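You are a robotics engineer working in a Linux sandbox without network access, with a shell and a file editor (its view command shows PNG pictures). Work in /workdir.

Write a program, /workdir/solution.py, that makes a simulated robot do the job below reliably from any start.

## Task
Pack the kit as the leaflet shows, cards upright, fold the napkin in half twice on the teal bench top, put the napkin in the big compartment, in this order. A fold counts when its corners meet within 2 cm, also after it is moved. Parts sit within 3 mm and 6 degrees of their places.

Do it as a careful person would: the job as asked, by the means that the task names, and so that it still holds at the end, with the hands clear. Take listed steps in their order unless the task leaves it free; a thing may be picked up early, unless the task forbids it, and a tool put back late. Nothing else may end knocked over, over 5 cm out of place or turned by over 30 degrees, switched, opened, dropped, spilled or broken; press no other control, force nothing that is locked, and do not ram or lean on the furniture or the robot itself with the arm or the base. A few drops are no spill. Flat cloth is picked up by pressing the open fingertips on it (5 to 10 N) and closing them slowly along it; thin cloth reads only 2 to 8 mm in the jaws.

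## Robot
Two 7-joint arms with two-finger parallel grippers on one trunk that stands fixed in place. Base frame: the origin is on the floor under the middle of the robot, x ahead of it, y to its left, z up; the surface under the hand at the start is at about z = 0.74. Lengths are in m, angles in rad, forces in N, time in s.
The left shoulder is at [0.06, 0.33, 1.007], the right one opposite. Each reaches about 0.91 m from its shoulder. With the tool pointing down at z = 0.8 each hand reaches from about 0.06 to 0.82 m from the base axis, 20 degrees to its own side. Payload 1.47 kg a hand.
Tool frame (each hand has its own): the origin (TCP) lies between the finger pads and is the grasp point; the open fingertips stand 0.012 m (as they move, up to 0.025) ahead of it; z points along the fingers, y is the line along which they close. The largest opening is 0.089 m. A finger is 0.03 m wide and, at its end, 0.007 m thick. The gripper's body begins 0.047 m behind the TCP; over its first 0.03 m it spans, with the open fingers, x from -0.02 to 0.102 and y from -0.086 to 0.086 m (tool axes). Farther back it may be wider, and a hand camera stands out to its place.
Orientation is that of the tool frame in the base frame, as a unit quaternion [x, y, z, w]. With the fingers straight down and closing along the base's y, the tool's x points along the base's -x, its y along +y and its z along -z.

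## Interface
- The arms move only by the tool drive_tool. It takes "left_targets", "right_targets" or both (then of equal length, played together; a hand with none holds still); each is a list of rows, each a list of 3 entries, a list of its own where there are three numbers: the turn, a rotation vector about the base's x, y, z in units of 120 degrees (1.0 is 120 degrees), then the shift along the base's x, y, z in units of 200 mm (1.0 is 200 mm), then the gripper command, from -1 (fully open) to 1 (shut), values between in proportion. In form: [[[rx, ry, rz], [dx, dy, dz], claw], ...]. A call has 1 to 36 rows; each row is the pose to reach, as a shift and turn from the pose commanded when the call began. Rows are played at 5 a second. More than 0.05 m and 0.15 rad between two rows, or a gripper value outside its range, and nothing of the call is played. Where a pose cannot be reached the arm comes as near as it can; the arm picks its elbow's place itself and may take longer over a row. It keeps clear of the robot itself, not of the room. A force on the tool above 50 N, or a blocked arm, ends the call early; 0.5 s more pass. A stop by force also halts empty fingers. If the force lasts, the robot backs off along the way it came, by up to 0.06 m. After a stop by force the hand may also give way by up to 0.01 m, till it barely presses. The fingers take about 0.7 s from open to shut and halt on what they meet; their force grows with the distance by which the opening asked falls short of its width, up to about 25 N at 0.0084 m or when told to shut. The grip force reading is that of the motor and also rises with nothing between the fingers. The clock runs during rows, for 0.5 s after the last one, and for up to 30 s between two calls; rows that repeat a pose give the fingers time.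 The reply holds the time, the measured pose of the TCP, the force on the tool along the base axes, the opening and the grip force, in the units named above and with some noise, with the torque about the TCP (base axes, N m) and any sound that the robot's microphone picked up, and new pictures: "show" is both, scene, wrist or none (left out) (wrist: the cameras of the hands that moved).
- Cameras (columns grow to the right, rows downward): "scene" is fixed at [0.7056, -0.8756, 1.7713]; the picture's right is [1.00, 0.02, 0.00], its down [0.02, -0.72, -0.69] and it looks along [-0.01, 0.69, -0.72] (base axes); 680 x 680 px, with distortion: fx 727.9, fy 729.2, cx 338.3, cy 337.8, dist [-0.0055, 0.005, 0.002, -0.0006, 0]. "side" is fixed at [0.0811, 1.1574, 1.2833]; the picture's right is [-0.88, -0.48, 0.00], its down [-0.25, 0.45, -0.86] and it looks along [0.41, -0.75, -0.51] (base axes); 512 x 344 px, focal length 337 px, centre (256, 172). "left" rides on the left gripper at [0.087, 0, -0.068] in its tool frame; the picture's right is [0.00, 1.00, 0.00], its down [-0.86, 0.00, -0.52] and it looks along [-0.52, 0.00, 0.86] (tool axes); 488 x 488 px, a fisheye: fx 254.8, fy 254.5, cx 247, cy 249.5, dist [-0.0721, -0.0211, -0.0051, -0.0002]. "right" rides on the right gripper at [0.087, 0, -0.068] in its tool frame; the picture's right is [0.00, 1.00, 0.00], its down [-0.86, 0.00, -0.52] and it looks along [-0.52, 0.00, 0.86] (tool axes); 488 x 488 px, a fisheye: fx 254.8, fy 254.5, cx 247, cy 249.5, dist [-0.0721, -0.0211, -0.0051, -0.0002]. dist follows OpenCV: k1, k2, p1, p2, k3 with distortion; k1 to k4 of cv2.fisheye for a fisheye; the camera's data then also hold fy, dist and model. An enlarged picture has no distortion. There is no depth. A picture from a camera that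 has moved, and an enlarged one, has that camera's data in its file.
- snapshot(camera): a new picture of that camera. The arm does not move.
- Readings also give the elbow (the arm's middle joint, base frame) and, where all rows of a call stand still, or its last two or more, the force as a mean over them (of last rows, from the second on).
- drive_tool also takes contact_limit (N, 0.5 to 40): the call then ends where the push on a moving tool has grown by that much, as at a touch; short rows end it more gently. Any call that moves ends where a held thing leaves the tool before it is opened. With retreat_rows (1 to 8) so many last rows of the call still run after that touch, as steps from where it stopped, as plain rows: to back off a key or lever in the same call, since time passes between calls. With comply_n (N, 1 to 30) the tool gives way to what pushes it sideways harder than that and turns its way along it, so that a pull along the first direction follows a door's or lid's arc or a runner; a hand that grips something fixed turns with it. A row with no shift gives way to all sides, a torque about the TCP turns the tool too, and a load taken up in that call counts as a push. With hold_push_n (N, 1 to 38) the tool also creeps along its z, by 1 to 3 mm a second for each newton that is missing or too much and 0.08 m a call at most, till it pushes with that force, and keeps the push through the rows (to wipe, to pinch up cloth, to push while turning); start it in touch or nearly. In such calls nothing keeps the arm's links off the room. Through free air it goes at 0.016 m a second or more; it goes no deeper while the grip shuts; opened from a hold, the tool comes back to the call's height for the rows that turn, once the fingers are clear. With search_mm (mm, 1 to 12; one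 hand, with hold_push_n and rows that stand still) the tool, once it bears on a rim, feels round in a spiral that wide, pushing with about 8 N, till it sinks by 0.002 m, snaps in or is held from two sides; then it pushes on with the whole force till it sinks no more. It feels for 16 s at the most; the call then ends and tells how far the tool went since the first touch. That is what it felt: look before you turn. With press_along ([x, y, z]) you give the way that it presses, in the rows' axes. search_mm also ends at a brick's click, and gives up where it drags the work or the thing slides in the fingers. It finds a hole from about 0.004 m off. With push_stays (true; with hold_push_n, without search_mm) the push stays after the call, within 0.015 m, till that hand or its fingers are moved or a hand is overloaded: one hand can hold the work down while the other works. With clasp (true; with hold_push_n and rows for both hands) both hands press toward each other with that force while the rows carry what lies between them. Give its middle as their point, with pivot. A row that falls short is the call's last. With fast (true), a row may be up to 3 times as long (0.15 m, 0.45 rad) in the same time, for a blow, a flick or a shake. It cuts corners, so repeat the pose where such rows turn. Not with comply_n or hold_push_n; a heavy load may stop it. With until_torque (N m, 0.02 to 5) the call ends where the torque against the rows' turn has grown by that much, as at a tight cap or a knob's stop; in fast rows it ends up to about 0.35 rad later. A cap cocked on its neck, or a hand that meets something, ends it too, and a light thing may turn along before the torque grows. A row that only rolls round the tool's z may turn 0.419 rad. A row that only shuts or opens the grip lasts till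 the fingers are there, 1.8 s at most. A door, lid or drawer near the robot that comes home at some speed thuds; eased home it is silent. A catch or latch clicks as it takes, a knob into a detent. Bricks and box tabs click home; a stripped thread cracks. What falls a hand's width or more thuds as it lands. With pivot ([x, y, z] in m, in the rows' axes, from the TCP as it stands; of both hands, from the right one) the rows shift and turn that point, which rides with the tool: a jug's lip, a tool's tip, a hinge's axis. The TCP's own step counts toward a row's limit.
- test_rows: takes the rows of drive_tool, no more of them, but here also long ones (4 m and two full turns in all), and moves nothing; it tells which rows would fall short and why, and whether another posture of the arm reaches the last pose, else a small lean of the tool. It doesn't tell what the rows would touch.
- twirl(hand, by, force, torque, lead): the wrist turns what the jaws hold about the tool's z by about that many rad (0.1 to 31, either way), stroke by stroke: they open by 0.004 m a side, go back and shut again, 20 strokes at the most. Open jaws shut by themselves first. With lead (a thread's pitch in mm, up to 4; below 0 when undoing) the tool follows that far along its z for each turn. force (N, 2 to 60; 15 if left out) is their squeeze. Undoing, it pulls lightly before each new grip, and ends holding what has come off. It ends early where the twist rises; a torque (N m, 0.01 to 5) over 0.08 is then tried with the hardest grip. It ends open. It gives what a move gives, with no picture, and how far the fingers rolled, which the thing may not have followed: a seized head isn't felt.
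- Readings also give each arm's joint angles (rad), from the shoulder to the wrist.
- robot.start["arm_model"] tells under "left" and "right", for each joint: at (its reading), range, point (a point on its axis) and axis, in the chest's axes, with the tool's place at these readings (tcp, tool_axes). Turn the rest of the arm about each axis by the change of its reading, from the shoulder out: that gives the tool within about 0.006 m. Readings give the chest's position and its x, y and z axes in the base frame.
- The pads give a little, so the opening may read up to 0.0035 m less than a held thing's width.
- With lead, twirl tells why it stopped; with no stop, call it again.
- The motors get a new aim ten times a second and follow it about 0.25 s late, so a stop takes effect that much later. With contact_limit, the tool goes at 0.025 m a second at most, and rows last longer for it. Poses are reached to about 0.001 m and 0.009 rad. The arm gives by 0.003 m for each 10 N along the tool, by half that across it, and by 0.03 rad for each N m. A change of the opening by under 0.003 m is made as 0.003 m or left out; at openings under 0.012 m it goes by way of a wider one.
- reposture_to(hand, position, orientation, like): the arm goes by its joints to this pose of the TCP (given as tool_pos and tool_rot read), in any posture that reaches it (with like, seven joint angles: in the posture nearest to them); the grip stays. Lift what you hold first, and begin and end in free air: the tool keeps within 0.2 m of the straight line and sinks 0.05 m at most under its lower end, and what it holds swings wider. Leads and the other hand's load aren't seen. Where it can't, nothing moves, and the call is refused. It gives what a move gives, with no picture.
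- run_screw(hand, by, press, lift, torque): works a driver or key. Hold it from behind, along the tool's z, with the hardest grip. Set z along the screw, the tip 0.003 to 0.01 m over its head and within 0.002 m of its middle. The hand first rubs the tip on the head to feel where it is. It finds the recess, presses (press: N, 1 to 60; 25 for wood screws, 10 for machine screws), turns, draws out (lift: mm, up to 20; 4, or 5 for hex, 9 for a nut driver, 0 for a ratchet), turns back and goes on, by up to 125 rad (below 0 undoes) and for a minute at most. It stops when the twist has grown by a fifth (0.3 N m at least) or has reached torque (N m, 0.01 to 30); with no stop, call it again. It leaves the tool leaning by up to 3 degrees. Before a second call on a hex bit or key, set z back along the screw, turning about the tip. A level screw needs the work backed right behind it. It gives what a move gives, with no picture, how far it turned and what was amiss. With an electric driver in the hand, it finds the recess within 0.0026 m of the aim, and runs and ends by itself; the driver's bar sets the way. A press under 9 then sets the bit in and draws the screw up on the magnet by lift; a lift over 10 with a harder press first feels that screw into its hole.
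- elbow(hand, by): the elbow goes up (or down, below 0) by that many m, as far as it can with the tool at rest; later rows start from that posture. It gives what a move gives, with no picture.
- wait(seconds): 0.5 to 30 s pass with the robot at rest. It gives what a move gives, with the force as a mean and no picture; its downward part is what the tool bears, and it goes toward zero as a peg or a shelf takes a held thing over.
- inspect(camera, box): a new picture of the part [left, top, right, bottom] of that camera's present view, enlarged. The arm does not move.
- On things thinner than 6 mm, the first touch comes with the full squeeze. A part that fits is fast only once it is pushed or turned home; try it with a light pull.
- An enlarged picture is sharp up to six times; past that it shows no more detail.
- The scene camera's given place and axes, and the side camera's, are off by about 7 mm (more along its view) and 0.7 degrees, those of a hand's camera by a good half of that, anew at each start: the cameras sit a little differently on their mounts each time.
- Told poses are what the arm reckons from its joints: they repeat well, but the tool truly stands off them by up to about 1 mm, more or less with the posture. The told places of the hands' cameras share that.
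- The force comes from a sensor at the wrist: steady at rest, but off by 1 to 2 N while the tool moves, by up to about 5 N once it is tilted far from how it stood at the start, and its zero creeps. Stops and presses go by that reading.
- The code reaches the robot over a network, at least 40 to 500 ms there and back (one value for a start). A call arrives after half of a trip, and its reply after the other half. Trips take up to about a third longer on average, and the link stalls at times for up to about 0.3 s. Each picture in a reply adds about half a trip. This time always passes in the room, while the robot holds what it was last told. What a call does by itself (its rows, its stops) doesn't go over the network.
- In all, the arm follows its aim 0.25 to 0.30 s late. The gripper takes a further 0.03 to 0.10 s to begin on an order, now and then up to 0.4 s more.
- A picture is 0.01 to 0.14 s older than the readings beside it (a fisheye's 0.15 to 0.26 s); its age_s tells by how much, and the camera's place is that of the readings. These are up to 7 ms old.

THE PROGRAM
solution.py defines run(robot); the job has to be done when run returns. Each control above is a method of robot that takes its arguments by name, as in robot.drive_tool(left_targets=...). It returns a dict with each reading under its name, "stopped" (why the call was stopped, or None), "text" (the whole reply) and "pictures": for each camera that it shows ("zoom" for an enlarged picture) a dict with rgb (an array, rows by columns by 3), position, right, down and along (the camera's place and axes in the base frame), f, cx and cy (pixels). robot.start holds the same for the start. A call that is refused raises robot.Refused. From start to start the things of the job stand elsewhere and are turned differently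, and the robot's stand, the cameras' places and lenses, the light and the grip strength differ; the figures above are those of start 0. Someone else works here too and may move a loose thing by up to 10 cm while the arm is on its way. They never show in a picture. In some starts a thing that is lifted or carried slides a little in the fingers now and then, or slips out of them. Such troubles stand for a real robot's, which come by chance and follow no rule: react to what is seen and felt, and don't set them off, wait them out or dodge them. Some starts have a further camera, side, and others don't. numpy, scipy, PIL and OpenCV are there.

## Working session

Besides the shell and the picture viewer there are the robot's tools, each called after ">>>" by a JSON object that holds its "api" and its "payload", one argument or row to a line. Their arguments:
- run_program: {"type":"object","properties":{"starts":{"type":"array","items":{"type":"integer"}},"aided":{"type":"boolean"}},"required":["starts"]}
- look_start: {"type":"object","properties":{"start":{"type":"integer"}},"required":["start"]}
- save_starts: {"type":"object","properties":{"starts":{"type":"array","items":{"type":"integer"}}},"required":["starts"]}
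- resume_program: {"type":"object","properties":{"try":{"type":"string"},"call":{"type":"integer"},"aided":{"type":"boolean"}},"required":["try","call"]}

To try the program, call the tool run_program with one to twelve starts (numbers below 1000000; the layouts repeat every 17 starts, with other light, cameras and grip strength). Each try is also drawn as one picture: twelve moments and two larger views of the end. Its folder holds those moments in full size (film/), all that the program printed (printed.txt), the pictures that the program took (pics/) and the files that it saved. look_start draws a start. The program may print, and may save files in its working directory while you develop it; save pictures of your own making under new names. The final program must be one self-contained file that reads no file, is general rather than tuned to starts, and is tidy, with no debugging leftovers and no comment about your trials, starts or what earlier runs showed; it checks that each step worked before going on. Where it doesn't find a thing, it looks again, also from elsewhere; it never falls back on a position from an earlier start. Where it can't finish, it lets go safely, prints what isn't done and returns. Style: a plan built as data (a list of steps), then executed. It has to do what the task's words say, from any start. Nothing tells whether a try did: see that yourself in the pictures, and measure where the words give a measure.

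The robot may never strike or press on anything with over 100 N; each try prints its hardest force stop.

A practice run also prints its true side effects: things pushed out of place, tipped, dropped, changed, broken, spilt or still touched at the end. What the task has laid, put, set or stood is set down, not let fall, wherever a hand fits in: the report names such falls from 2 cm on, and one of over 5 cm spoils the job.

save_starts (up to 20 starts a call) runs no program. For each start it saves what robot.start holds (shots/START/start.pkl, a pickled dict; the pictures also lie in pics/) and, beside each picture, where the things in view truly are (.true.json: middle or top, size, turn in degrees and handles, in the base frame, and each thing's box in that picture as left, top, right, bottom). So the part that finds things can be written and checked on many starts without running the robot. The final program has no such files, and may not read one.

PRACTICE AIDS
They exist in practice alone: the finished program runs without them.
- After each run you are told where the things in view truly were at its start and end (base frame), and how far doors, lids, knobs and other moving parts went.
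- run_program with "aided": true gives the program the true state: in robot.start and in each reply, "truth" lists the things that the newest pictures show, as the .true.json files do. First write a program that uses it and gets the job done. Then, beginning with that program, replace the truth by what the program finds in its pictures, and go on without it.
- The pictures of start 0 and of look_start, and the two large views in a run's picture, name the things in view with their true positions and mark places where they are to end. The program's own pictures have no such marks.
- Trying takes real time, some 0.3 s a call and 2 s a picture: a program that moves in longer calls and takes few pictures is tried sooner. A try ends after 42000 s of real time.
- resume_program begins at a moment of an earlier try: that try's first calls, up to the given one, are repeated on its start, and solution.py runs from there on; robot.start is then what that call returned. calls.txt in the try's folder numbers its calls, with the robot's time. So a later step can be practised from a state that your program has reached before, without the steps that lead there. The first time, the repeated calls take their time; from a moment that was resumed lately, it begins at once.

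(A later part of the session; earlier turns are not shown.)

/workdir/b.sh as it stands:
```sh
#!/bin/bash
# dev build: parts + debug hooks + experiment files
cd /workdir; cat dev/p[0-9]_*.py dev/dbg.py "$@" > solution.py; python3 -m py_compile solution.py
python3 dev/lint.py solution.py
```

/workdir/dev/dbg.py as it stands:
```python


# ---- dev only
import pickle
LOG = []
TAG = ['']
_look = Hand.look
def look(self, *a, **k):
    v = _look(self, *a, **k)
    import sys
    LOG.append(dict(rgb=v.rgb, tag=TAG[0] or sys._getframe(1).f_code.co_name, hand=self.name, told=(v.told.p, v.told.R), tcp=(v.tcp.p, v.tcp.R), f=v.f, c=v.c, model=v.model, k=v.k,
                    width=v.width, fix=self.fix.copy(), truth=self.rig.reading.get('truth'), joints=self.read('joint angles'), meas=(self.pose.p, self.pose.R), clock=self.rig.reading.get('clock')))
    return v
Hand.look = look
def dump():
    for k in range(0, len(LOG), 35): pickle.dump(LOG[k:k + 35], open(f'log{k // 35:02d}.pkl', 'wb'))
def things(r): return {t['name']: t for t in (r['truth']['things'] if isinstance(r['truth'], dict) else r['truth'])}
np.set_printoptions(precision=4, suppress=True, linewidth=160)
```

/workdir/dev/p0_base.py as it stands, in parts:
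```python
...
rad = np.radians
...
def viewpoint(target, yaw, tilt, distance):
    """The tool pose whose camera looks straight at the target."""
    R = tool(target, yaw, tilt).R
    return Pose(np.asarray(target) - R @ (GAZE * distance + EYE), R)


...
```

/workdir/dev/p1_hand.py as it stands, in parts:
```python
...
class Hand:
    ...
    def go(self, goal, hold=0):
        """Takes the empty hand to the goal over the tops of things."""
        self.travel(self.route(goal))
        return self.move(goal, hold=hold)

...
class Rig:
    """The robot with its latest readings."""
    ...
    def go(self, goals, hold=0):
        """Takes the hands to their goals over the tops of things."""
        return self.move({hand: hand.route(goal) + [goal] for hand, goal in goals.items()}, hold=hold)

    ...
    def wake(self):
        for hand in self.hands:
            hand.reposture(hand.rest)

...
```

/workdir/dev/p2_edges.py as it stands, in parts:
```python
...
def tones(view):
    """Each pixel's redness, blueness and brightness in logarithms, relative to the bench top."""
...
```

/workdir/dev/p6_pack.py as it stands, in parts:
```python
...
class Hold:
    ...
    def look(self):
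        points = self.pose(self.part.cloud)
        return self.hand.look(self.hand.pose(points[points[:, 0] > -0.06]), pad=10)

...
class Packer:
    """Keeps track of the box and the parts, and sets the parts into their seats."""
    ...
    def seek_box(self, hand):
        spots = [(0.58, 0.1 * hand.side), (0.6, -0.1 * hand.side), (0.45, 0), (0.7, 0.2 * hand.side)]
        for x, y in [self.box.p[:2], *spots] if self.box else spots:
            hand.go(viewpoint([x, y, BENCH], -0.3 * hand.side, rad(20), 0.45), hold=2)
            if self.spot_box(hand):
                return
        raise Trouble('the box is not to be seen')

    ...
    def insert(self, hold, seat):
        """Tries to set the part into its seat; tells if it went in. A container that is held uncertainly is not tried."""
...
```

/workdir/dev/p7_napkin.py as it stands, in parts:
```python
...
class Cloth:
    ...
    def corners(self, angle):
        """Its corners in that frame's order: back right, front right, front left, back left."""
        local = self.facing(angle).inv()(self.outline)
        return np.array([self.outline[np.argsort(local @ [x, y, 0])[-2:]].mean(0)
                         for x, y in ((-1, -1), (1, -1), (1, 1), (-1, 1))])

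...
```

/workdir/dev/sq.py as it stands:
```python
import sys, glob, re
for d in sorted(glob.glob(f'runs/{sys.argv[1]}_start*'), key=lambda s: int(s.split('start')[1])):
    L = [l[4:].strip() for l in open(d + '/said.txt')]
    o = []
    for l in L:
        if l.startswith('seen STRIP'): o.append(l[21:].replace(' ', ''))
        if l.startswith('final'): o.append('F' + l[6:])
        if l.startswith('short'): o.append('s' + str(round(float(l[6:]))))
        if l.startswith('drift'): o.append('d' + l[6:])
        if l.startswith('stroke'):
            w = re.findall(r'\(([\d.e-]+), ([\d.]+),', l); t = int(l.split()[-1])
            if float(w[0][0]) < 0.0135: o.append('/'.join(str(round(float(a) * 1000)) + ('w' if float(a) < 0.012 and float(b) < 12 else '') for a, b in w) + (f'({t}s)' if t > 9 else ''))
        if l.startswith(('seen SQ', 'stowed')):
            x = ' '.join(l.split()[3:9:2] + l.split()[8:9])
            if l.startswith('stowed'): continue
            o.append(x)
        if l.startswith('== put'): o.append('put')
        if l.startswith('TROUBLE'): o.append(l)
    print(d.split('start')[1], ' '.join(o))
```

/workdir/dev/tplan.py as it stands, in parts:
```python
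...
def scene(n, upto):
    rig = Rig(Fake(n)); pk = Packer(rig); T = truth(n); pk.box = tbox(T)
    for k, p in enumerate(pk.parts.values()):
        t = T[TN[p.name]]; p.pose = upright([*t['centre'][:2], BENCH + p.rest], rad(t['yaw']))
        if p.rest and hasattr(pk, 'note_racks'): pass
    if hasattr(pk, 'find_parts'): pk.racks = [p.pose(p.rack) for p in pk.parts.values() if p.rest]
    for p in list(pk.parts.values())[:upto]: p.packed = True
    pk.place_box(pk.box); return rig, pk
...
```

>>> {"api": "run_program", "payload": {
  "starts": [105,106,107,108,109,110,111,112],
  "aided": true
}}

```text
start 105: the program ran to its end; ended at 1101 s after 667 calls; force stops 0; side effects: none; picture: runs/094_start105/film.png
truly, at the start (base frame, m): gift box middle [0.51, -0.079, 0.758], turned -89.0 degrees; dill seed jar middle [0.599, -0.325, 0.773], turned 15.0 degrees; mustard seed jar middle [0.759, -0.476, 0.773], turned -62.0 degrees; chilli flake jar middle [0.596, -0.38, 0.773], turned 160.0 degrees; peppercorn jar middle [0.459, -0.283, 0.773], turned -54.0 degrees; garlic bulb middle [0.688, -0.356, 0.766], turned -167.0 degrees; salt pot middle [0.444, -0.487, 0.769], turned 60.0 degrees; vinegar bottle middle [0.577, -0.496, 0.793], turned 111.0 degrees; wooden tamper middle [0.905, -0.324, 0.785], turned 159.0 degrees; box divider middle [0.629, -0.26, 0.767], turned 1.0 degrees; gift card middle [0.799, -0.258, 0.773], turned 1.0 degrees; kit price ticket middle [0.759, -0.338, 0.769], turned -105.0 degrees; napkin middle [0.637, 0.262, 0.742], its own corners [[0.471, 0.403, 0.741], [0.497, 0.098, 0.741], [0.803, 0.117, 0.741], [0.777, 0.431, 0.741]], 93% lying open; teal bench top top [0.613, 0.04, 0.74], turned -90.0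 degrees; big compartment top [0.454, -0.081, 0.746], turned -89.0 degrees; cup tread middle [0.488, -0.86, 0.746], turned -90.0 degrees
truly, at the end (base frame, m): gift box middle [0.511, -0.078, 0.758], turned -89.0 degrees; dill seed jar middle [0.598, 0.003, 0.779], turned 86.0 degrees; mustard seed jar middle [0.598, -0.049, 0.779], turned -6.0 degrees; chilli flake jar middle [0.6, -0.102, 0.779], turned -168.0 degrees; peppercorn jar middle [0.601, -0.157, 0.779], turned -43.0 degrees; garlic bulb middle [0.653, 0.006, 0.772], turned -167.0 degrees; salt pot middle [0.655, -0.049, 0.775], turned 102.0 degrees; vinegar bottle middle [0.656, -0.101, 0.799], turned 151.0 degrees; wooden tamper middle [0.657, -0.155, 0.791], turned -139.0 degrees; box divider middle [0.567, -0.077, 0.769], turned 91.0 degrees; gift card middle [0.338, -0.044, 0.773], turned 91.0 degrees; kit price ticket middle [0.338, -0.139, 0.769], turned -89.0 degrees; napkin middle [0.442, -0.077, 0.751], its own corners [[0.364, -0.009, 0.747], [0.366, -0.012, 0.75], [0.363, -0.008, 0.748], [0.363, -0.012, 0.747]], 24% lying open; teal bench top top [0.613, 0.04, 0.74], turned -90.0 degrees; big compartment top [0.455, -0.079, 0.746], turned -89.0 degrees; cup tread middle [0.488, -0.86, 0.746], turned -90.0 degrees

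start 106: the program ran to its end; ended at 1084 s after 589 calls; force stops 0; side effects: none; picture: runs/094_start106/film.png
truly, at the start (base frame, m): gift box middle [0.631, -0.161, 0.758], turned -90.0 degrees; dill seed jar middle [0.597, -0.43, 0.773], turned 55.0 degrees; mustard seed jar middle [0.303, -0.295, 0.773], turned -2.0 degrees; chilli flake jar middle [0.916, -0.206, 0.773], turned -141.0 degrees; peppercorn jar middle [0.402, -0.322, 0.773], turned 72.0 degrees; garlic bulb middle [0.419, -0.427, 0.766], turned -168.0 degrees; salt pot middle [0.703, -0.442, 0.769], turned 52.0 degrees; vinegar bottle middle [0.656, -0.549, 0.793], turned -92.0 degrees; wooden tamper middle [0.495, -0.56, 0.785], turned 176.0 degrees; box divider middle [0.576, -0.321, 0.767], turned 1.0 degrees; gift card middle [0.746, -0.319, 0.773], turned 1.0 degrees; kit price ticket middle [0.822, -0.39, 0.769], turned -72.0 degrees; napkin middle [0.563, 0.199, 0.742], its own corners [[0.405, 0.349, 0.741], [0.414, 0.043, 0.741], [0.721, 0.045, 0.741], [0.712, 0.36, 0.741]], 92% lying open; teal bench top top [0.613, -0.01, 0.74], turned -90.0 degrees; big compartment top [0.575, -0.161, 0.746], turned -90.0 degrees; divider rack middle [0.631, -0.321, 0.748], turned 1.0 degrees
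truly, at the end (base frame, m): gift box middle [0.63, -0.16, 0.758], turned -90.0 degrees; dill seed jar middle [0.718, -0.08, 0.779], turned 86.0 degrees; mustard seed jar middle [0.718, -0.133, 0.779], turned -2.0 degrees; chilli flake jar middle [0.718, -0.185, 0.779], turned -99.0 degrees; peppercorn jar middle [0.72, -0.239, 0.779], turned 82.0 degrees; garlic bulb middle [0.775, -0.079, 0.772], turned -128.0 degrees; salt pot middle [0.774, -0.132, 0.775], turned 82.0 degrees; vinegar bottle middle [0.774, -0.186, 0.799], turned -62.0 degrees; wooden tamper middle [0.775, -0.238, 0.791], turned -114.0 degrees; box divider middle [0.686, -0.159, 0.769], turned 90.0 degrees; gift card middle [0.458, -0.124, 0.773], turned 90.0 degrees; kit price ticket middle [0.458, -0.219, 0.769], turned -90.0 degrees; napkin middle [0.562, -0.153, 0.749], its own corners [[0.489, -0.08, 0.747], [0.486, -0.078, 0.749], [0.487, -0.077, 0.749], [0.489, -0.083, 0.747]], 24% lying open; teal bench top top [0.613, -0.01, 0.74], turned -90.0 degrees; big compartment top [0.574, -0.16, 0.746], turned -90.0 degrees; cup tread middle [0.488, -0.91, 0.746], turned -90.0 degrees

start 107: the program ran to its end; ended at 1124 s after 658 calls; force stops 0; side effects: none; picture: runs/094_start107/film.png
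truly, at the start (base frame, m): gift box middle [0.574, -0.039, 0.758], turned -84.0 degrees; dill seed jar middle [0.405, -0.261, 0.773], turned 38.0 degrees; mustard seed jar middle [0.468, -0.295, 0.773], turned 16.0 degrees; chilli flake jar middle [0.883, -0.318, 0.773], turned -31.0 degrees; peppercorn jar middle [0.678, -0.428, 0.773], turned 133.0 degrees; garlic bulb middle [0.609, -0.289, 0.766], turned -140.0 degrees; salt pot middle [0.714, -0.364, 0.769], turned -67.0 degrees; vinegar bottle middle [0.514, -0.371, 0.793], turned 132.0 degrees; wooden tamper middle [0.534, -0.297, 0.785], turned -97.0 degrees; box divider middle [0.569, -0.213, 0.767], turned 2.0 degrees; gift card middle [0.739, -0.208, 0.773], turned 2.0 degrees; kit price ticket middle [0.818, -0.291, 0.769], turned -69.0 degrees; napkin middle [0.607, 0.343, 0.742], its own corners [[0.428, 0.467, 0.741], [0.483, 0.167, 0.741], [0.787, 0.216, 0.741], [0.729, 0.525, 0.741]], 92% lying open; teal bench top top [0.613, 0.09, 0.74], turned -90.0 degrees; big compartment top [0.518, -0.044, 0.746], turned -84.0 degrees; cup tread middle [0.488, -0.81, 0.746], turned -90.0 degrees
truly, at the end (base frame, m): gift box middle [0.574, -0.04, 0.758], turned -85.0 degrees; dill seed jar middle [0.655, 0.047, 0.779], turned 74.0 degrees; mustard seed jar middle [0.66, -0.005, 0.779], turned 33.0 degrees; chilli flake jar middle [0.665, -0.057, 0.779], turned 34.0 degrees; peppercorn jar middle [0.671, -0.111, 0.779], turned 152.0 degrees; garlic bulb middle [0.709, 0.052, 0.772], turned -154.0 degrees; salt pot middle [0.715, 0.001, 0.775], turned -51.0 degrees; vinegar bottle middle [0.721, -0.053, 0.799], turned 158.0 degrees; wooden tamper middle [0.725, -0.105, 0.791], turned -52.0 degrees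; box divider middle [0.63, -0.034, 0.769], turned 95.0 degrees; gift card middle [0.399, -0.02, 0.773], turned 95.0 degrees; kit price ticket middle [0.408, -0.113, 0.769], turned -85.0 degrees; napkin middle [0.498, -0.045, 0.751], its own corners [[0.426, 0.025, 0.747], [0.423, 0.031, 0.749], [0.425, 0.032, 0.748], [0.425, 0.022, 0.747]], 24% lying open; teal bench top top [0.613, 0.09, 0.74], turned -90.0 degrees; big compartment top [0.519, -0.045, 0.746], turned -85.0 degrees; cup tread middle [0.488, -0.81, 0.746], turned -90.0 degrees
Looking again: the gift card slipped out of the fingers.

start 108: the program ran to its end; ended at 932 s after 598 calls; force stops 0; side effects: none; picture: runs/094_start108/film.png
truly, at the start (base frame, m): gift box middle [0.583, -0.058, 0.758], turned -88.0 degrees; dill seed jar middle [0.415, -0.346, 0.773], turned 85.0 degrees; mustard seed jar middle [0.558, -0.281, 0.773], turned 135.0 degrees; chilli flake jar middle [0.852, -0.201, 0.773], turned -104.0 degrees; peppercorn jar middle [0.643, -0.349, 0.773], turned 100.0 degrees; garlic bulb middle [0.716, -0.377, 0.766], turned 59.0 degrees; salt pot middle [0.292, -0.299, 0.769], turned -120.0 degrees; vinegar bottle middle [0.54, -0.346, 0.793], turned -172.0 degrees; wooden tamper middle [0.341, -0.135, 0.785], turned 136.0 degrees; box divider middle [0.584, -0.217, 0.767], turned 0.0 degrees; gift card middle [0.754, -0.216, 0.773], turned 0.0 degrees; kit price ticket middle [0.841, -0.297, 0.769], turned -97.0 degrees; napkin middle [0.631, 0.345, 0.742], its own corners [[0.456, 0.475, 0.741], [0.501, 0.172, 0.741], [0.806, 0.211, 0.741], [0.759, 0.523, 0.741]], 92% lying open; teal bench top top [0.613, 0.09, 0.74], turned -90.0 degrees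; big compartment top [0.527, -0.06, 0.746], turned -88.0 degrees; divider rack middle [0.639, -0.217, 0.748], turned 0.0 degrees
truly, at the end (base frame, m): gift box middle [0.583, -0.058, 0.758], turned -88.0 degrees; dill seed jar middle [0.667, 0.024, 0.779], turned 117.0 degrees; mustard seed jar middle [0.671, -0.028, 0.779], turned 147.0 degrees; chilli flake jar middle [0.673, -0.081, 0.779], turned -72.0 degrees; peppercorn jar middle [0.674, -0.133, 0.779], turned 122.0 degrees; garlic bulb middle [0.723, 0.028, 0.772], turned 62.0 degrees; salt pot middle [0.725, -0.026, 0.775], turned -78.0 degrees; vinegar bottle middle [0.728, -0.079, 0.799], turned -150.0 degrees; wooden tamper middle [0.73, -0.132, 0.791], turned 98.0 degrees; box divider middle [0.638, -0.056, 0.769], turned 92.0 degrees; gift card middle [0.409, -0.028, 0.773], turned 92.0 degrees; kit price ticket middle [0.412, -0.121, 0.769], turned -88.0 degrees; napkin middle [0.512, -0.058, 0.752], its own corners [[0.443, 0.02, 0.747], [0.445, 0.018, 0.749], [0.437, 0.013, 0.749], [0.441, 0.018, 0.747]], 22% lying open; teal bench top top [0.613, 0.09, 0.74], turned -90.0 degrees; big compartment top [0.527, -0.06, 0.746], turned -88.0 degrees; cup tread middle [0.488, -0.81, 0.746], turned -90.0 degrees

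start 109: the program ran to its end; ended at 1021 s after 586 calls; force stops 0; side effects: none; picture: runs/094_start109/film.png
truly, at the start (base frame, m): gift box middle [0.615, -0.036, 0.758], turned -93.0 degrees; dill seed jar middle [0.425, -0.27, 0.773], turned 75.0 degrees; mustard seed jar middle [0.622, -0.28, 0.773], turned -47.0 degrees; chilli flake jar middle [0.569, -0.386, 0.773], turned -154.0 degrees; peppercorn jar middle [0.343, -0.272, 0.773], turned -38.0 degrees; garlic bulb middle [0.344, -0.366, 0.766], turned 99.0 degrees; salt pot middle [0.73, -0.449, 0.769], turned -83.0 degrees; vinegar bottle middle [0.682, -0.278, 0.793], turned -2.0 degrees; wooden tamper middle [0.843, -0.338, 0.785], turned 63.0 degrees; box divider middle [0.632, -0.208, 0.767], turned -4.0 degrees; gift card middle [0.802, -0.219, 0.773], turned -4.0 degrees; kit price ticket middle [0.739, -0.362, 0.769], turned -92.0 degrees; napkin middle [0.626, 0.312, 0.742], its own corners [[0.454, 0.445, 0.741], [0.493, 0.142, 0.741], [0.799, 0.175, 0.741], [0.758, 0.488, 0.741]], 93% lying open; teal bench top top [0.613, 0.09, 0.74], turned -90.0 degrees; big compartment top [0.559, -0.033, 0.746], turned -93.0 degrees; cup tread middle [0.488, -0.81, 0.746], turned -90.0 degrees
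truly, at the end (base frame, m): gift box middle [0.615, -0.036, 0.758], turned -93.0 degrees; dill seed jar middle [0.707, 0.039, 0.779], turned 112.0 degrees; mustard seed jar middle [0.705, -0.014, 0.779], turned -29.0 degrees; chilli flake jar middle [0.702, -0.067, 0.779], turned -97.0 degrees; peppercorn jar middle [0.699, -0.121, 0.779], turned -51.0 degrees; garlic bulb middle [0.763, 0.036, 0.772], turned 168.0 degrees; salt pot middle [0.76, -0.018, 0.775], turned -46.0 degrees; vinegar bottle middle [0.756, -0.07, 0.799], turned 15.0 degrees; wooden tamper middle [0.754, -0.122, 0.791], turned 89.0 degrees; box divider middle [0.67, -0.039, 0.769], turned 87.0 degrees; gift card middle [0.445, 0.009, 0.773], turned 87.0 degrees; kit price ticket middle [0.439, -0.084, 0.769], turned -93.0 degrees; napkin middle [0.558, -0.031, 0.751], its own corners [[0.483, 0.033, 0.747], [0.486, 0.046, 0.748], [0.479, 0.04, 0.748], [0.482, 0.03, 0.747]], 24% lying open; teal bench top top [0.613, 0.09, 0.74], turned -90.0 degrees; big compartment top [0.559, -0.033, 0.746], turned -93.0 degrees; cup tread middle [0.488, -0.81, 0.746], turned -90.0 degrees

start 110: the program ran to its end; ended at 1023 s after 625 calls; force stops 0; side effects: none; picture: runs/094_start110/film.png
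truly, at the start (base frame, m): gift box middle [0.64, -0.07, 0.758], turned -89.0 degrees; dill seed jar middle [0.586, -0.343, 0.773], turned -137.0 degrees; mustard seed jar middle [0.695, -0.336, 0.773], turned -77.0 degrees; chilli flake jar middle [0.517, -0.428, 0.773], turned 149.0 degrees; peppercorn jar middle [0.58, -0.509, 0.773], turned 19.0 degrees; garlic bulb middle [0.849, -0.426, 0.766], turned -35.0 degrees; salt pot middle [0.871, -0.324, 0.769], turned -84.0 degrees; vinegar bottle middle [0.4, -0.348, 0.793], turned -82.0 degrees; wooden tamper middle [0.448, -0.475, 0.785], turned 58.0 degrees; box divider middle [0.522, -0.263, 0.767], turned -5.0 degrees; gift card middle [0.691, -0.277, 0.773], turned -5.0 degrees; kit price ticket middle [0.741, -0.407, 0.769], turned -68.0 degrees; napkin middle [0.591, 0.266, 0.742], its own corners [[0.431, 0.414, 0.741], [0.444, 0.108, 0.741], [0.751, 0.115, 0.741], [0.738, 0.429, 0.741]], 93% lying open; teal bench top top [0.613, 0.04, 0.74], turned -90.0 degrees; big compartment top [0.584, -0.071, 0.746], turned -89.0 degrees; cup tread middle [0.488, -0.86, 0.746], turned -90.0 degrees
truly, at the end (base frame, m): gift box middle [0.64, -0.07, 0.758], turned -89.0 degrees; dill seed jar middle [0.727, 0.012, 0.779], turned -116.0 degrees; mustard seed jar middle [0.728, -0.041, 0.779], turned -57.0 degrees; chilli flake jar middle [0.729, -0.093, 0.779], turned 179.0 degrees; peppercorn jar middle [0.73, -0.147, 0.779], turned 50.0 degrees; garlic bulb middle [0.782, 0.012, 0.772], turned -26.0 degrees; salt pot middle [0.783, -0.04, 0.775], turned -63.0 degrees; vinegar bottle middle [0.785, -0.093, 0.799], turned -81.0 degrees; wooden tamper middle [0.786, -0.146, 0.791], turned 89.0 degrees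; box divider middle [0.695, -0.068, 0.769], turned 91.0 degrees; gift card middle [0.464, -0.036, 0.773], turned 91.0 degrees; kit price ticket middle [0.467, -0.13, 0.769], turned -89.0 degrees; napkin middle [0.579, -0.073, 0.751], its own corners [[0.515, 0.009, 0.747], [0.508, 0.008, 0.749], [0.511, 0.006, 0.748], [0.513, 0.006, 0.747]], 23% lying open; teal bench top top [0.613, 0.04, 0.74], turned -90.0 degrees; big compartment top [0.584, -0.071, 0.746], turned -89.0 degrees; cup tread middle [0.488, -0.86, 0.746], turned -90.0 degrees

start 111: the program ran to its end; ended at 976 s after 642 calls; force stops 0; side effects: none; picture: runs/094_start111/film.png
truly, at the start (base frame, m): gift box middle [0.628, -0.053, 0.758], turned -91.0 degrees; dill seed jar middle [0.62, -0.397, 0.773], turned 153.0 degrees; mustard seed jar middle [0.483, -0.329, 0.773], turned -65.0 degrees; chilli flake jar middle [0.695, -0.275, 0.773], turned 47.0 degrees; peppercorn jar middle [0.512, -0.44, 0.773], turned -20.0 degrees; garlic bulb middle [0.69, -0.454, 0.766], turned 136.0 degrees; salt pot middle [0.575, -0.311, 0.769], turned 104.0 degrees; vinegar bottle middle [0.815, -0.398, 0.793], turned 61.0 degrees; wooden tamper middle [0.672, -0.348, 0.785], turned 90.0 degrees; box divider middle [0.573, -0.215, 0.767], turned 0.0 degrees; gift card middle [0.743, -0.214, 0.773], turned 0.0 degrees; kit price ticket middle [0.86, -0.307, 0.769], turned -97.0 degrees; napkin middle [0.583, 0.301, 0.742], its own corners [[0.415, 0.439, 0.741], [0.446, 0.134, 0.741], [0.752, 0.159, 0.741], [0.72, 0.472, 0.741]], 92% lying open; teal bench top top [0.613, 0.09, 0.74], turned -90.0 degrees; big compartment top [0.572, -0.052, 0.746], turned -91.0 degrees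; cup tread middle [0.488, -0.81, 0.746], turned -90.0 degrees
truly, at the end (base frame, m): gift box middle [0.628, -0.052, 0.758], turned -91.0 degrees; dill seed jar middle [0.717, 0.026, 0.779], turned -167.0 degrees; mustard seed jar middle [0.717, -0.027, 0.779], turned -56.0 degrees; chilli flake jar middle [0.717, -0.08, 0.779], turned 66.0 degrees; peppercorn jar middle [0.716, -0.133, 0.779], turned 9.0 degrees; garlic bulb middle [0.773, 0.025, 0.772], turned 109.0 degrees; salt pot middle [0.773, -0.029, 0.775], turned 173.0 degrees; vinegar bottle middle [0.771, -0.082, 0.799], turned 90.0 degrees; wooden tamper middle [0.771, -0.134, 0.791], turned 118.0 degrees; box divider middle [0.683, -0.053, 0.769], turned 89.0 degrees; gift card middle [0.456, -0.013, 0.773], turned 89.0 degrees; kit price ticket middle [0.455, -0.107, 0.769], turned -91.0 degrees; napkin middle [0.56, -0.05, 0.753], its own corners [[0.487, 0.024, 0.747], [0.482, 0.017, 0.749], [0.485, 0.019, 0.749], [0.486, 0.021, 0.747]], 23% lying open; teal bench top top [0.613, 0.09, 0.74], turned -90.0 degrees; big compartment top [0.572, -0.051, 0.746], turned -91.0 degrees; cup tread middle [0.488, -0.81, 0.746], turned -90.0 degrees

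start 112: the program ran to its end; ended at 1456 s after 832 calls; force stops 0; side effects: none; picture: runs/094_start112/film.png
truly, at the start (base frame, m): gift box middle [0.581, -0.028, 0.758], turned -92.0 degrees; dill seed jar middle [0.396, -0.299, 0.773], turned -117.0 degrees; mustard seed jar middle [0.856, -0.261, 0.773], turned -14.0 degrees; chilli flake jar middle [0.62, -0.314, 0.773], turned -172.0 degrees; peppercorn jar middle [0.504, -0.462, 0.773], turned 13.0 degrees; garlic bulb middle [0.366, -0.386, 0.766], turned 112.0 degrees; salt pot middle [0.938, -0.289, 0.769], turned 136.0 degrees; vinegar bottle middle [0.519, -0.307, 0.793], turned 26.0 degrees; wooden tamper middle [0.593, -0.395, 0.785], turned 179.0 degrees; box divider middle [0.584, -0.208, 0.767], turned 2.0 degrees; gift card middle [0.754, -0.201, 0.773], turned 2.0 degrees; kit price ticket middle [0.703, -0.38, 0.769], turned -73.0 degrees; napkin middle [0.604, 0.291, 0.742], its own corners [[0.468, 0.461, 0.741], [0.435, 0.157, 0.741], [0.739, 0.117, 0.741], [0.774, 0.43, 0.741]], 92% lying open; teal bench top top [0.613, 0.09, 0.74], turned -90.0 degrees; big compartment top [0.526, -0.025, 0.746], turned -92.0 degrees; cup tread middle [0.488, -0.81, 0.746], turned -90.0 degrees
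truly, at the end (base frame, m): gift box middle [0.583, -0.027, 0.758], turned -92.0 degrees; dill seed jar middle [0.674, 0.048, 0.779], turned -80.0 degrees; mustard seed jar middle [0.673, -0.004, 0.779], turned 12.0 degrees; chilli flake jar middle [0.669, -0.057, 0.779], turned -144.0 degrees; peppercorn jar middle [0.667, -0.11, 0.779], turned 51.0 degrees; garlic bulb middle [0.73, 0.046, 0.772], turned 176.0 degrees; salt pot middle [0.728, -0.007, 0.775], turned 114.0 degrees; vinegar bottle middle [0.725, -0.06, 0.799], turned 44.0 degrees; wooden tamper middle [0.724, -0.113, 0.791], turned -143.0 degrees; box divider middle [0.638, -0.029, 0.769], turned 87.0 degrees; gift card middle [0.413, 0.016, 0.773], turned 88.0 degrees; kit price ticket middle [0.407, -0.077, 0.769], turned -92.0 degrees; napkin middle [0.516, -0.02, 0.751], its own corners [[0.44, 0.047, 0.747], [0.447, 0.052, 0.749], [0.441, 0.047, 0.749], [0.439, 0.045, 0.747]], 24% lying open; teal bench top top [0.613, 0.09, 0.74], turned -90.0 degrees; big compartment top [0.527, -0.025, 0.746], turned -92.0 degrees; cup tread middle [0.488, -0.81, 0.746], turned -90.0 degrees
Looking again: the mustard jar slipped out of the fingers.
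Looking again: the mustard jar slipped out of the fingers.
```

```bash
cd /workdir && python3 dev/sq.py 094 | sed 's/A\[.*F\[/F[/' | cut -c1-220; grep -h " spot" runs/094*/said.txt | cut -c1-60 | paste - - - ; grep -B2 -A14 "STOP.*left the tool.*carry<insert" runs/094_start107/said.txt | cut -c1-150 | head -24; grep -A28 "== pack the mustard" runs/094_start112/said.txt | cut -c1-150
```

```text
105 2w/2w F[-1.5,-0.6] [11,12,10] [-6,-12,-7] 17 0.25 s11 2 [7,8,6] [-1,-7,-2] 11 0.25 s1 put 7/9 [11,11,10] [-2,-6,-3] 13 0.24 s12 2 [3,3,2] [4,0,3] 5 0.24 s2
106 2/2 F[-2.3,2.6] [15,18,17] [-7,-16,-12] 24 0.26 s17 2 [3,7,5] [1,-7,-3] 10 0.26 s4 put 12/12 [-1,-3,-3] [1,-5,-2] 7 0.24 s2
107 3w/3w F[-3.7,-2.6] [13,12,10] [-6,-14,-11] 19 0.25 s14 2 [1,0,-1] [3,-5,-2] 8 0.25 s-1 put 6/6w [-2,-2,-3] [1,-9,-6] 10 0.24 s2
108 4w/2 F[-2.5,0.4] [5,2,1] [-2,0,2] 5 0.25 s6 put 7/7 [8,4,2] [-5,0,2] 9 0.22 s8
109 4w/2 F[-1.8,-5.1] [7,9,6] [-3,-13,-8] 16 0.24 s8 put 6/7 [7,4,3] [-6,-16,-13] 17 0.24 s8
110 4w/2 F[-1.3,-7.1] [11,9,8] [-9,-10,-5] 14 0.26 s12 2 [5,1,0] [-2,-2,2] 6 0.25 s4 put 6/5 [-3,-5,-7] [-2,-2,1] 7 0.23 s2
111 4w/4w F[-1.8,-0.9] [11,10,10] [-6,-4,-2] 13 0.24 s12 2w [1,0,-1] [2,3,6] 7 0.24 s0 put 10/6w [-3,-4,-6] [2,4,7] 9 0.23 s2
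112 2w/2w F[-0.3,-5.1] [13,19,18] [-3,-18,-16] 26 0.25 s15 2 [-2,9,8] [0,-13,-11] 17 0.25 s3 put 5/7w [6,9,7] [-5,-6,-4] 11 0.24 s8
  1  spot 0.74 None	  8  spot 0.80 [-3.6,-2.0,0.0]	104  spot 0.80 [2.2,0.9,0.0]
  1  spot 0.82 None	  8  spot 0.71 [2.2,-0.7,0.0]	 97  spot 0.82 [1.5,0.7,0.0]
  1  spot 0.86 None	  8  spot 0.81 [-0.5,-2.6,0.0]	118  spot 0.82 [0.8,0.8,0.0]
  1  spot 0.83 None	  8  spot 0.76 [-1.9,-0.6,0.0]	 97  spot 0.79 [0.1,1.2,0.0]
  1  spot 0.89 None	  8  spot 0.82 [0.7,-0.0,0.0]	 93  spot 0.78 [0.9,1.2,0.0]
  1  spot 0.99 None	  8  spot 0.85 [0.2,-1.1,0.0]	103  spot 0.87 [0.2,0.9,0.0]
  1  spot 0.83 None	  8  spot 0.78 [-1.9,3.3,0.0]	106  spot 0.74 [1.3,1.9,0.0]
  1  spot 0.83 None	  8  spot 0.85 [-5.0,-1.7,0.0]	124  spot 0.81 [1.0,0.6,0.0]
 63  pre None [-1.0,1.2,0.0] -1.98 0.75
 63  grip -0.0003 [-0.0,0.2,0.0] 1.00
 63   STOP 1 stopped in row 3 (right hand): the held thing left the tool; the commanded pose is now the measured one play<play<move<travel<carry<inser
 71 survey [] []
 71 gift card 2.62 r w3+10 sw-9 t25 r-0 j97,-3,18,13 | r w3+10 sw53 t25 r0 j139,49,25,-101 -0.17
 73  pre None [0.0,1.5,-0.0] 0.19 0.66
 73  grip -0.0003 [-0.0,0.0,0.0] 1.00
 74  box [0.0,-1.8,0.3,0.0,0.0,-1.6] 0.98 44
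 74   true-believed [0.5,0.6,1.0] tilt 0
 74   STOP 1 stopped in row 6 (right hand): the force on the tool changed by as much as was asked; the commanded pose now l play<play<move<move<sink<l
 74  lower 0 [-1.0] [-0.1,-0.1]
 74   true-placed [-1.4,0.7,0.0] tilt 4
 74   STOP 2 stopped in row 7 (right hand): the force on the tool changed by as much as was asked; the commanded pose now l play<play<move<sits<advanc
 74  tap True 0.37
 74   true-placed [0.6,0.7,0.0] tilt 1
 74 == pack the price ticket 683
 74 price ticket 5.53 r w48+8 sw18 t15 r-0 j54,3,51,-21 | r w48+4 sw-27 t15 r0 j152,-26,15,50 -0.17
 53 == pack the mustard jar 545
 53 mustard jar 0.27 r w30+8 sw-5 t25 r0 j53,-1,37,7 | r w30+4 sw-0 t25 r0 j97,0,18,1 0.09
 54  pre None [-0.4,-0.1,-0.0] 0.0000 0.99
 55  grip -0.0005 [0.2,0.4,-0.1] 0.87
 55   STOP 1 stopped in row 4 (right hand): the held thing left the tool; the commanded pose is now the measured one play<play<move<travel<carry<inser
 63 survey [] ['mustard jar']
 63 mustard jar 19.39 r w66+8 sw3 t20 r1 j45,0,44,-4 | r w66+4 sw-35 t-10 r-0 j97,4,54,31 -0.06
 64  pre None [-0.7,0.2,-0.3] 0.03 0.82
 64  grip -0.0001 [0.0,-0.0,0.0] 1.00
 64   STOP 1 stopped in row 8 (right hand): the force on the tool changed by as much as was asked; the commanded pose now l play<play<move<move<sink<s
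 64 mustard jar 5.66 r w30+8 sw54 t-25 r0 j85,-13,69,-41 | r w30+4 sw-87 t65 r0 j93,-39,68,132 -0.06
 65  pre None [-2.0,0.2,0.2] -0.27 0.91
 65  grip -0.0005 [-0.0,0.0,0.0] 1.00
 65   STOP 1 stopped in row 2 (right hand): the held thing left the tool; the commanded pose is now the measured one play<play<move<travel<carry<set_d
 73 survey [] ['mustard jar']
 73 mustard jar 6.20 r w30+8 sw55 t-25 r-0 j85,-13,68,-42 | r w30+4 sw56 t65 r0 j121,75,42,-148 -0.06
 74  pre None [-0.3,-1.4,-1.0] -0.69 0.93
 74  grip -0.0005 [-0.0,-0.0,0.0] 1.00
 74   STOP 1 stopped in row 8 (right hand): the force on the tool changed by as much as was asked; the commanded pose now l play<play<move<move<sink<s
 74 mustard jar 0.13 r w30+8 sw5 t15 r0 j123,2,20,-7 | r w30+4 sw-0 t15 r0 j86,0,35,0 0.09
 75  pre None [-0.6,-0.3,0.0] -0.0000 0.99
 76  grip -0.0005 [0.1,0.4,-0.0] 0.98
 77  held [0.1,-0.0,0.1] [-0.1,0.0,-0.0] 0.98 0.97 0.97
 78  box [0.3,0.1,-0.3,0.0,-0.0,-3.3] 1.00 136
 78   true-believed [0.5,0.6,0.1] tilt 0
 78   STOP 1 stopped in row 7 (right hand): the force on the tool changed by as much as was asked; the commanded pose now l play<play<move<move<sink<l
 78  lower 0 [0.0] [0.7,-0.0]
 79  sits [0.8,0.2,0.0] 0.96
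 79 == pack the chilli jar 900
```

```bash
cd /workdir; ls dev/*.py | tr '\n' ' '; grep -l leaflet dev/*.py; grep -n "leaflet" -A4 dev/e_calib.py dev/e*.py | head -30 | cut -c1-250
```

```text
dev/a85.py dev/a88.py dev/base.py dev/cal.py dev/core.py dev/dbg.py dev/drop.py dev/e1.py dev/e10.py dev/e2.py dev/e3.py dev/e4.py dev/e5.py dev/e6.py dev/e7.py dev/e8.py dev/e9.py dev/e_calib.py dev/ed.py dev/ex1.py dev/fast.py dev/fitgeo.py dev/full.py dev/k1.py dev/k2.py dev/k3.py dev/lib.py dev/lint.py dev/mkresume.py dev/nap.py dev/nap_only.py dev/nx.py dev/old_ex1.py dev/old_ex2.py dev/old_fold.py dev/old_fold2.py dev/old_fold3.py dev/old_fold4.py dev/old_fold5.py dev/old_fold6.py dev/old_fold7.py dev/old_fold8.py dev/old_fold9.py dev/old_stripe.py dev/p0_base.py dev/p1_hand.py dev/p2_edges.py dev/p3_kit.py dev/p4_parts.py dev/p5_plan.py dev/p6_pack.py dev/p7_napkin.py dev/p8_fold.py dev/p9_job.py dev/pack_only.py dev/pk.py dev/plan_t.py dev/rc.py dev/rc2.py dev/rc3.py dev/rc4.py dev/rect.py dev/reg.py dev/res.py dev/show.py dev/sq.py dev/strip.py dev/tplan.py dev/x.py dev/p4_parts.py
```

```bash
cd /workdir && cat > /tmp/v4.py <<'E'
import sys; sys.path.insert(0,'/workdir/dev')
from lib import *
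ims=[]
for n in range(17):
    im=cv2.imread(glob.glob(f'shots/{n}/pics/*scene.png')[0])
    ims.append(cv2.resize(im[130:480,300:650],(240,240),interpolation=cv2.INTER_AREA))
ims+= [ims[0]*0]
cv2.imwrite('/tmp/m1.png',np.vstack([np.hstack(ims[k:k+3]) for k in (9,12,15)]))
E
python3 /tmp/v4.py
```

```text
(no output)
```

View /tmp/m1.png

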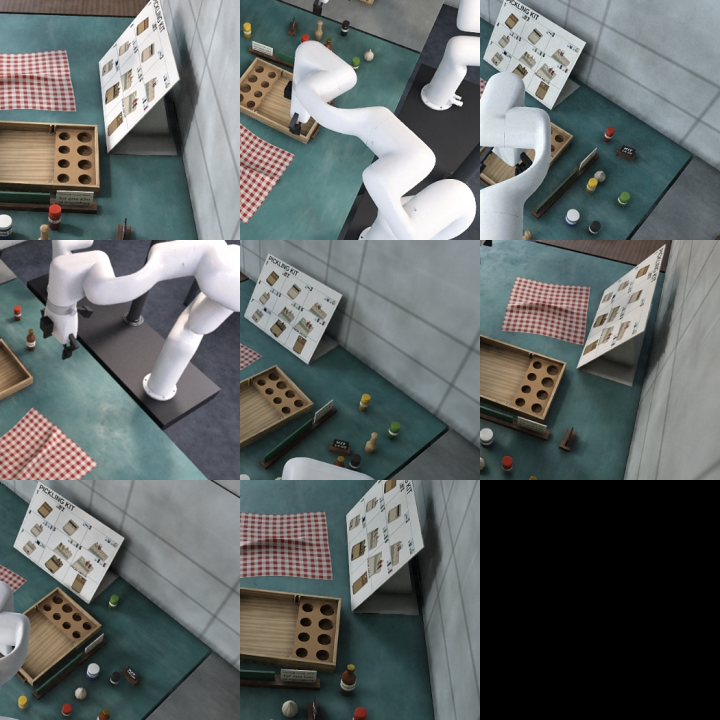

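```bash
cd /workdir && cat > dev/leaf.py <<'E'
def run(robot):
    rig = Rig(robot); pk = Packer(rig); rig.wake(); h = rig.left; pk.seek_box(h)
    t = np.array([0.92, pk.box.p[1] + 0.25, 0.84])
    h.go(viewpoint(t, 0.0, rad(75), 0.45), hold=3)
    v = h.look(); m = (tones(v)[..., 2] > 0.55).astype(np.uint8)
    h.look(t + corners([-0.05, -0.24, -0.1], [0.05, 0.24, 0.1]))
    dump()
E
./b.sh dev/pk.py dev/leaf.py
```

```text
undefined peek in pinch_middle
undefined peek in hang_and_lay
undefined peek in see
undefined peek in stow
undefined peek in smooth
undefined peek in confirm_stowed
```

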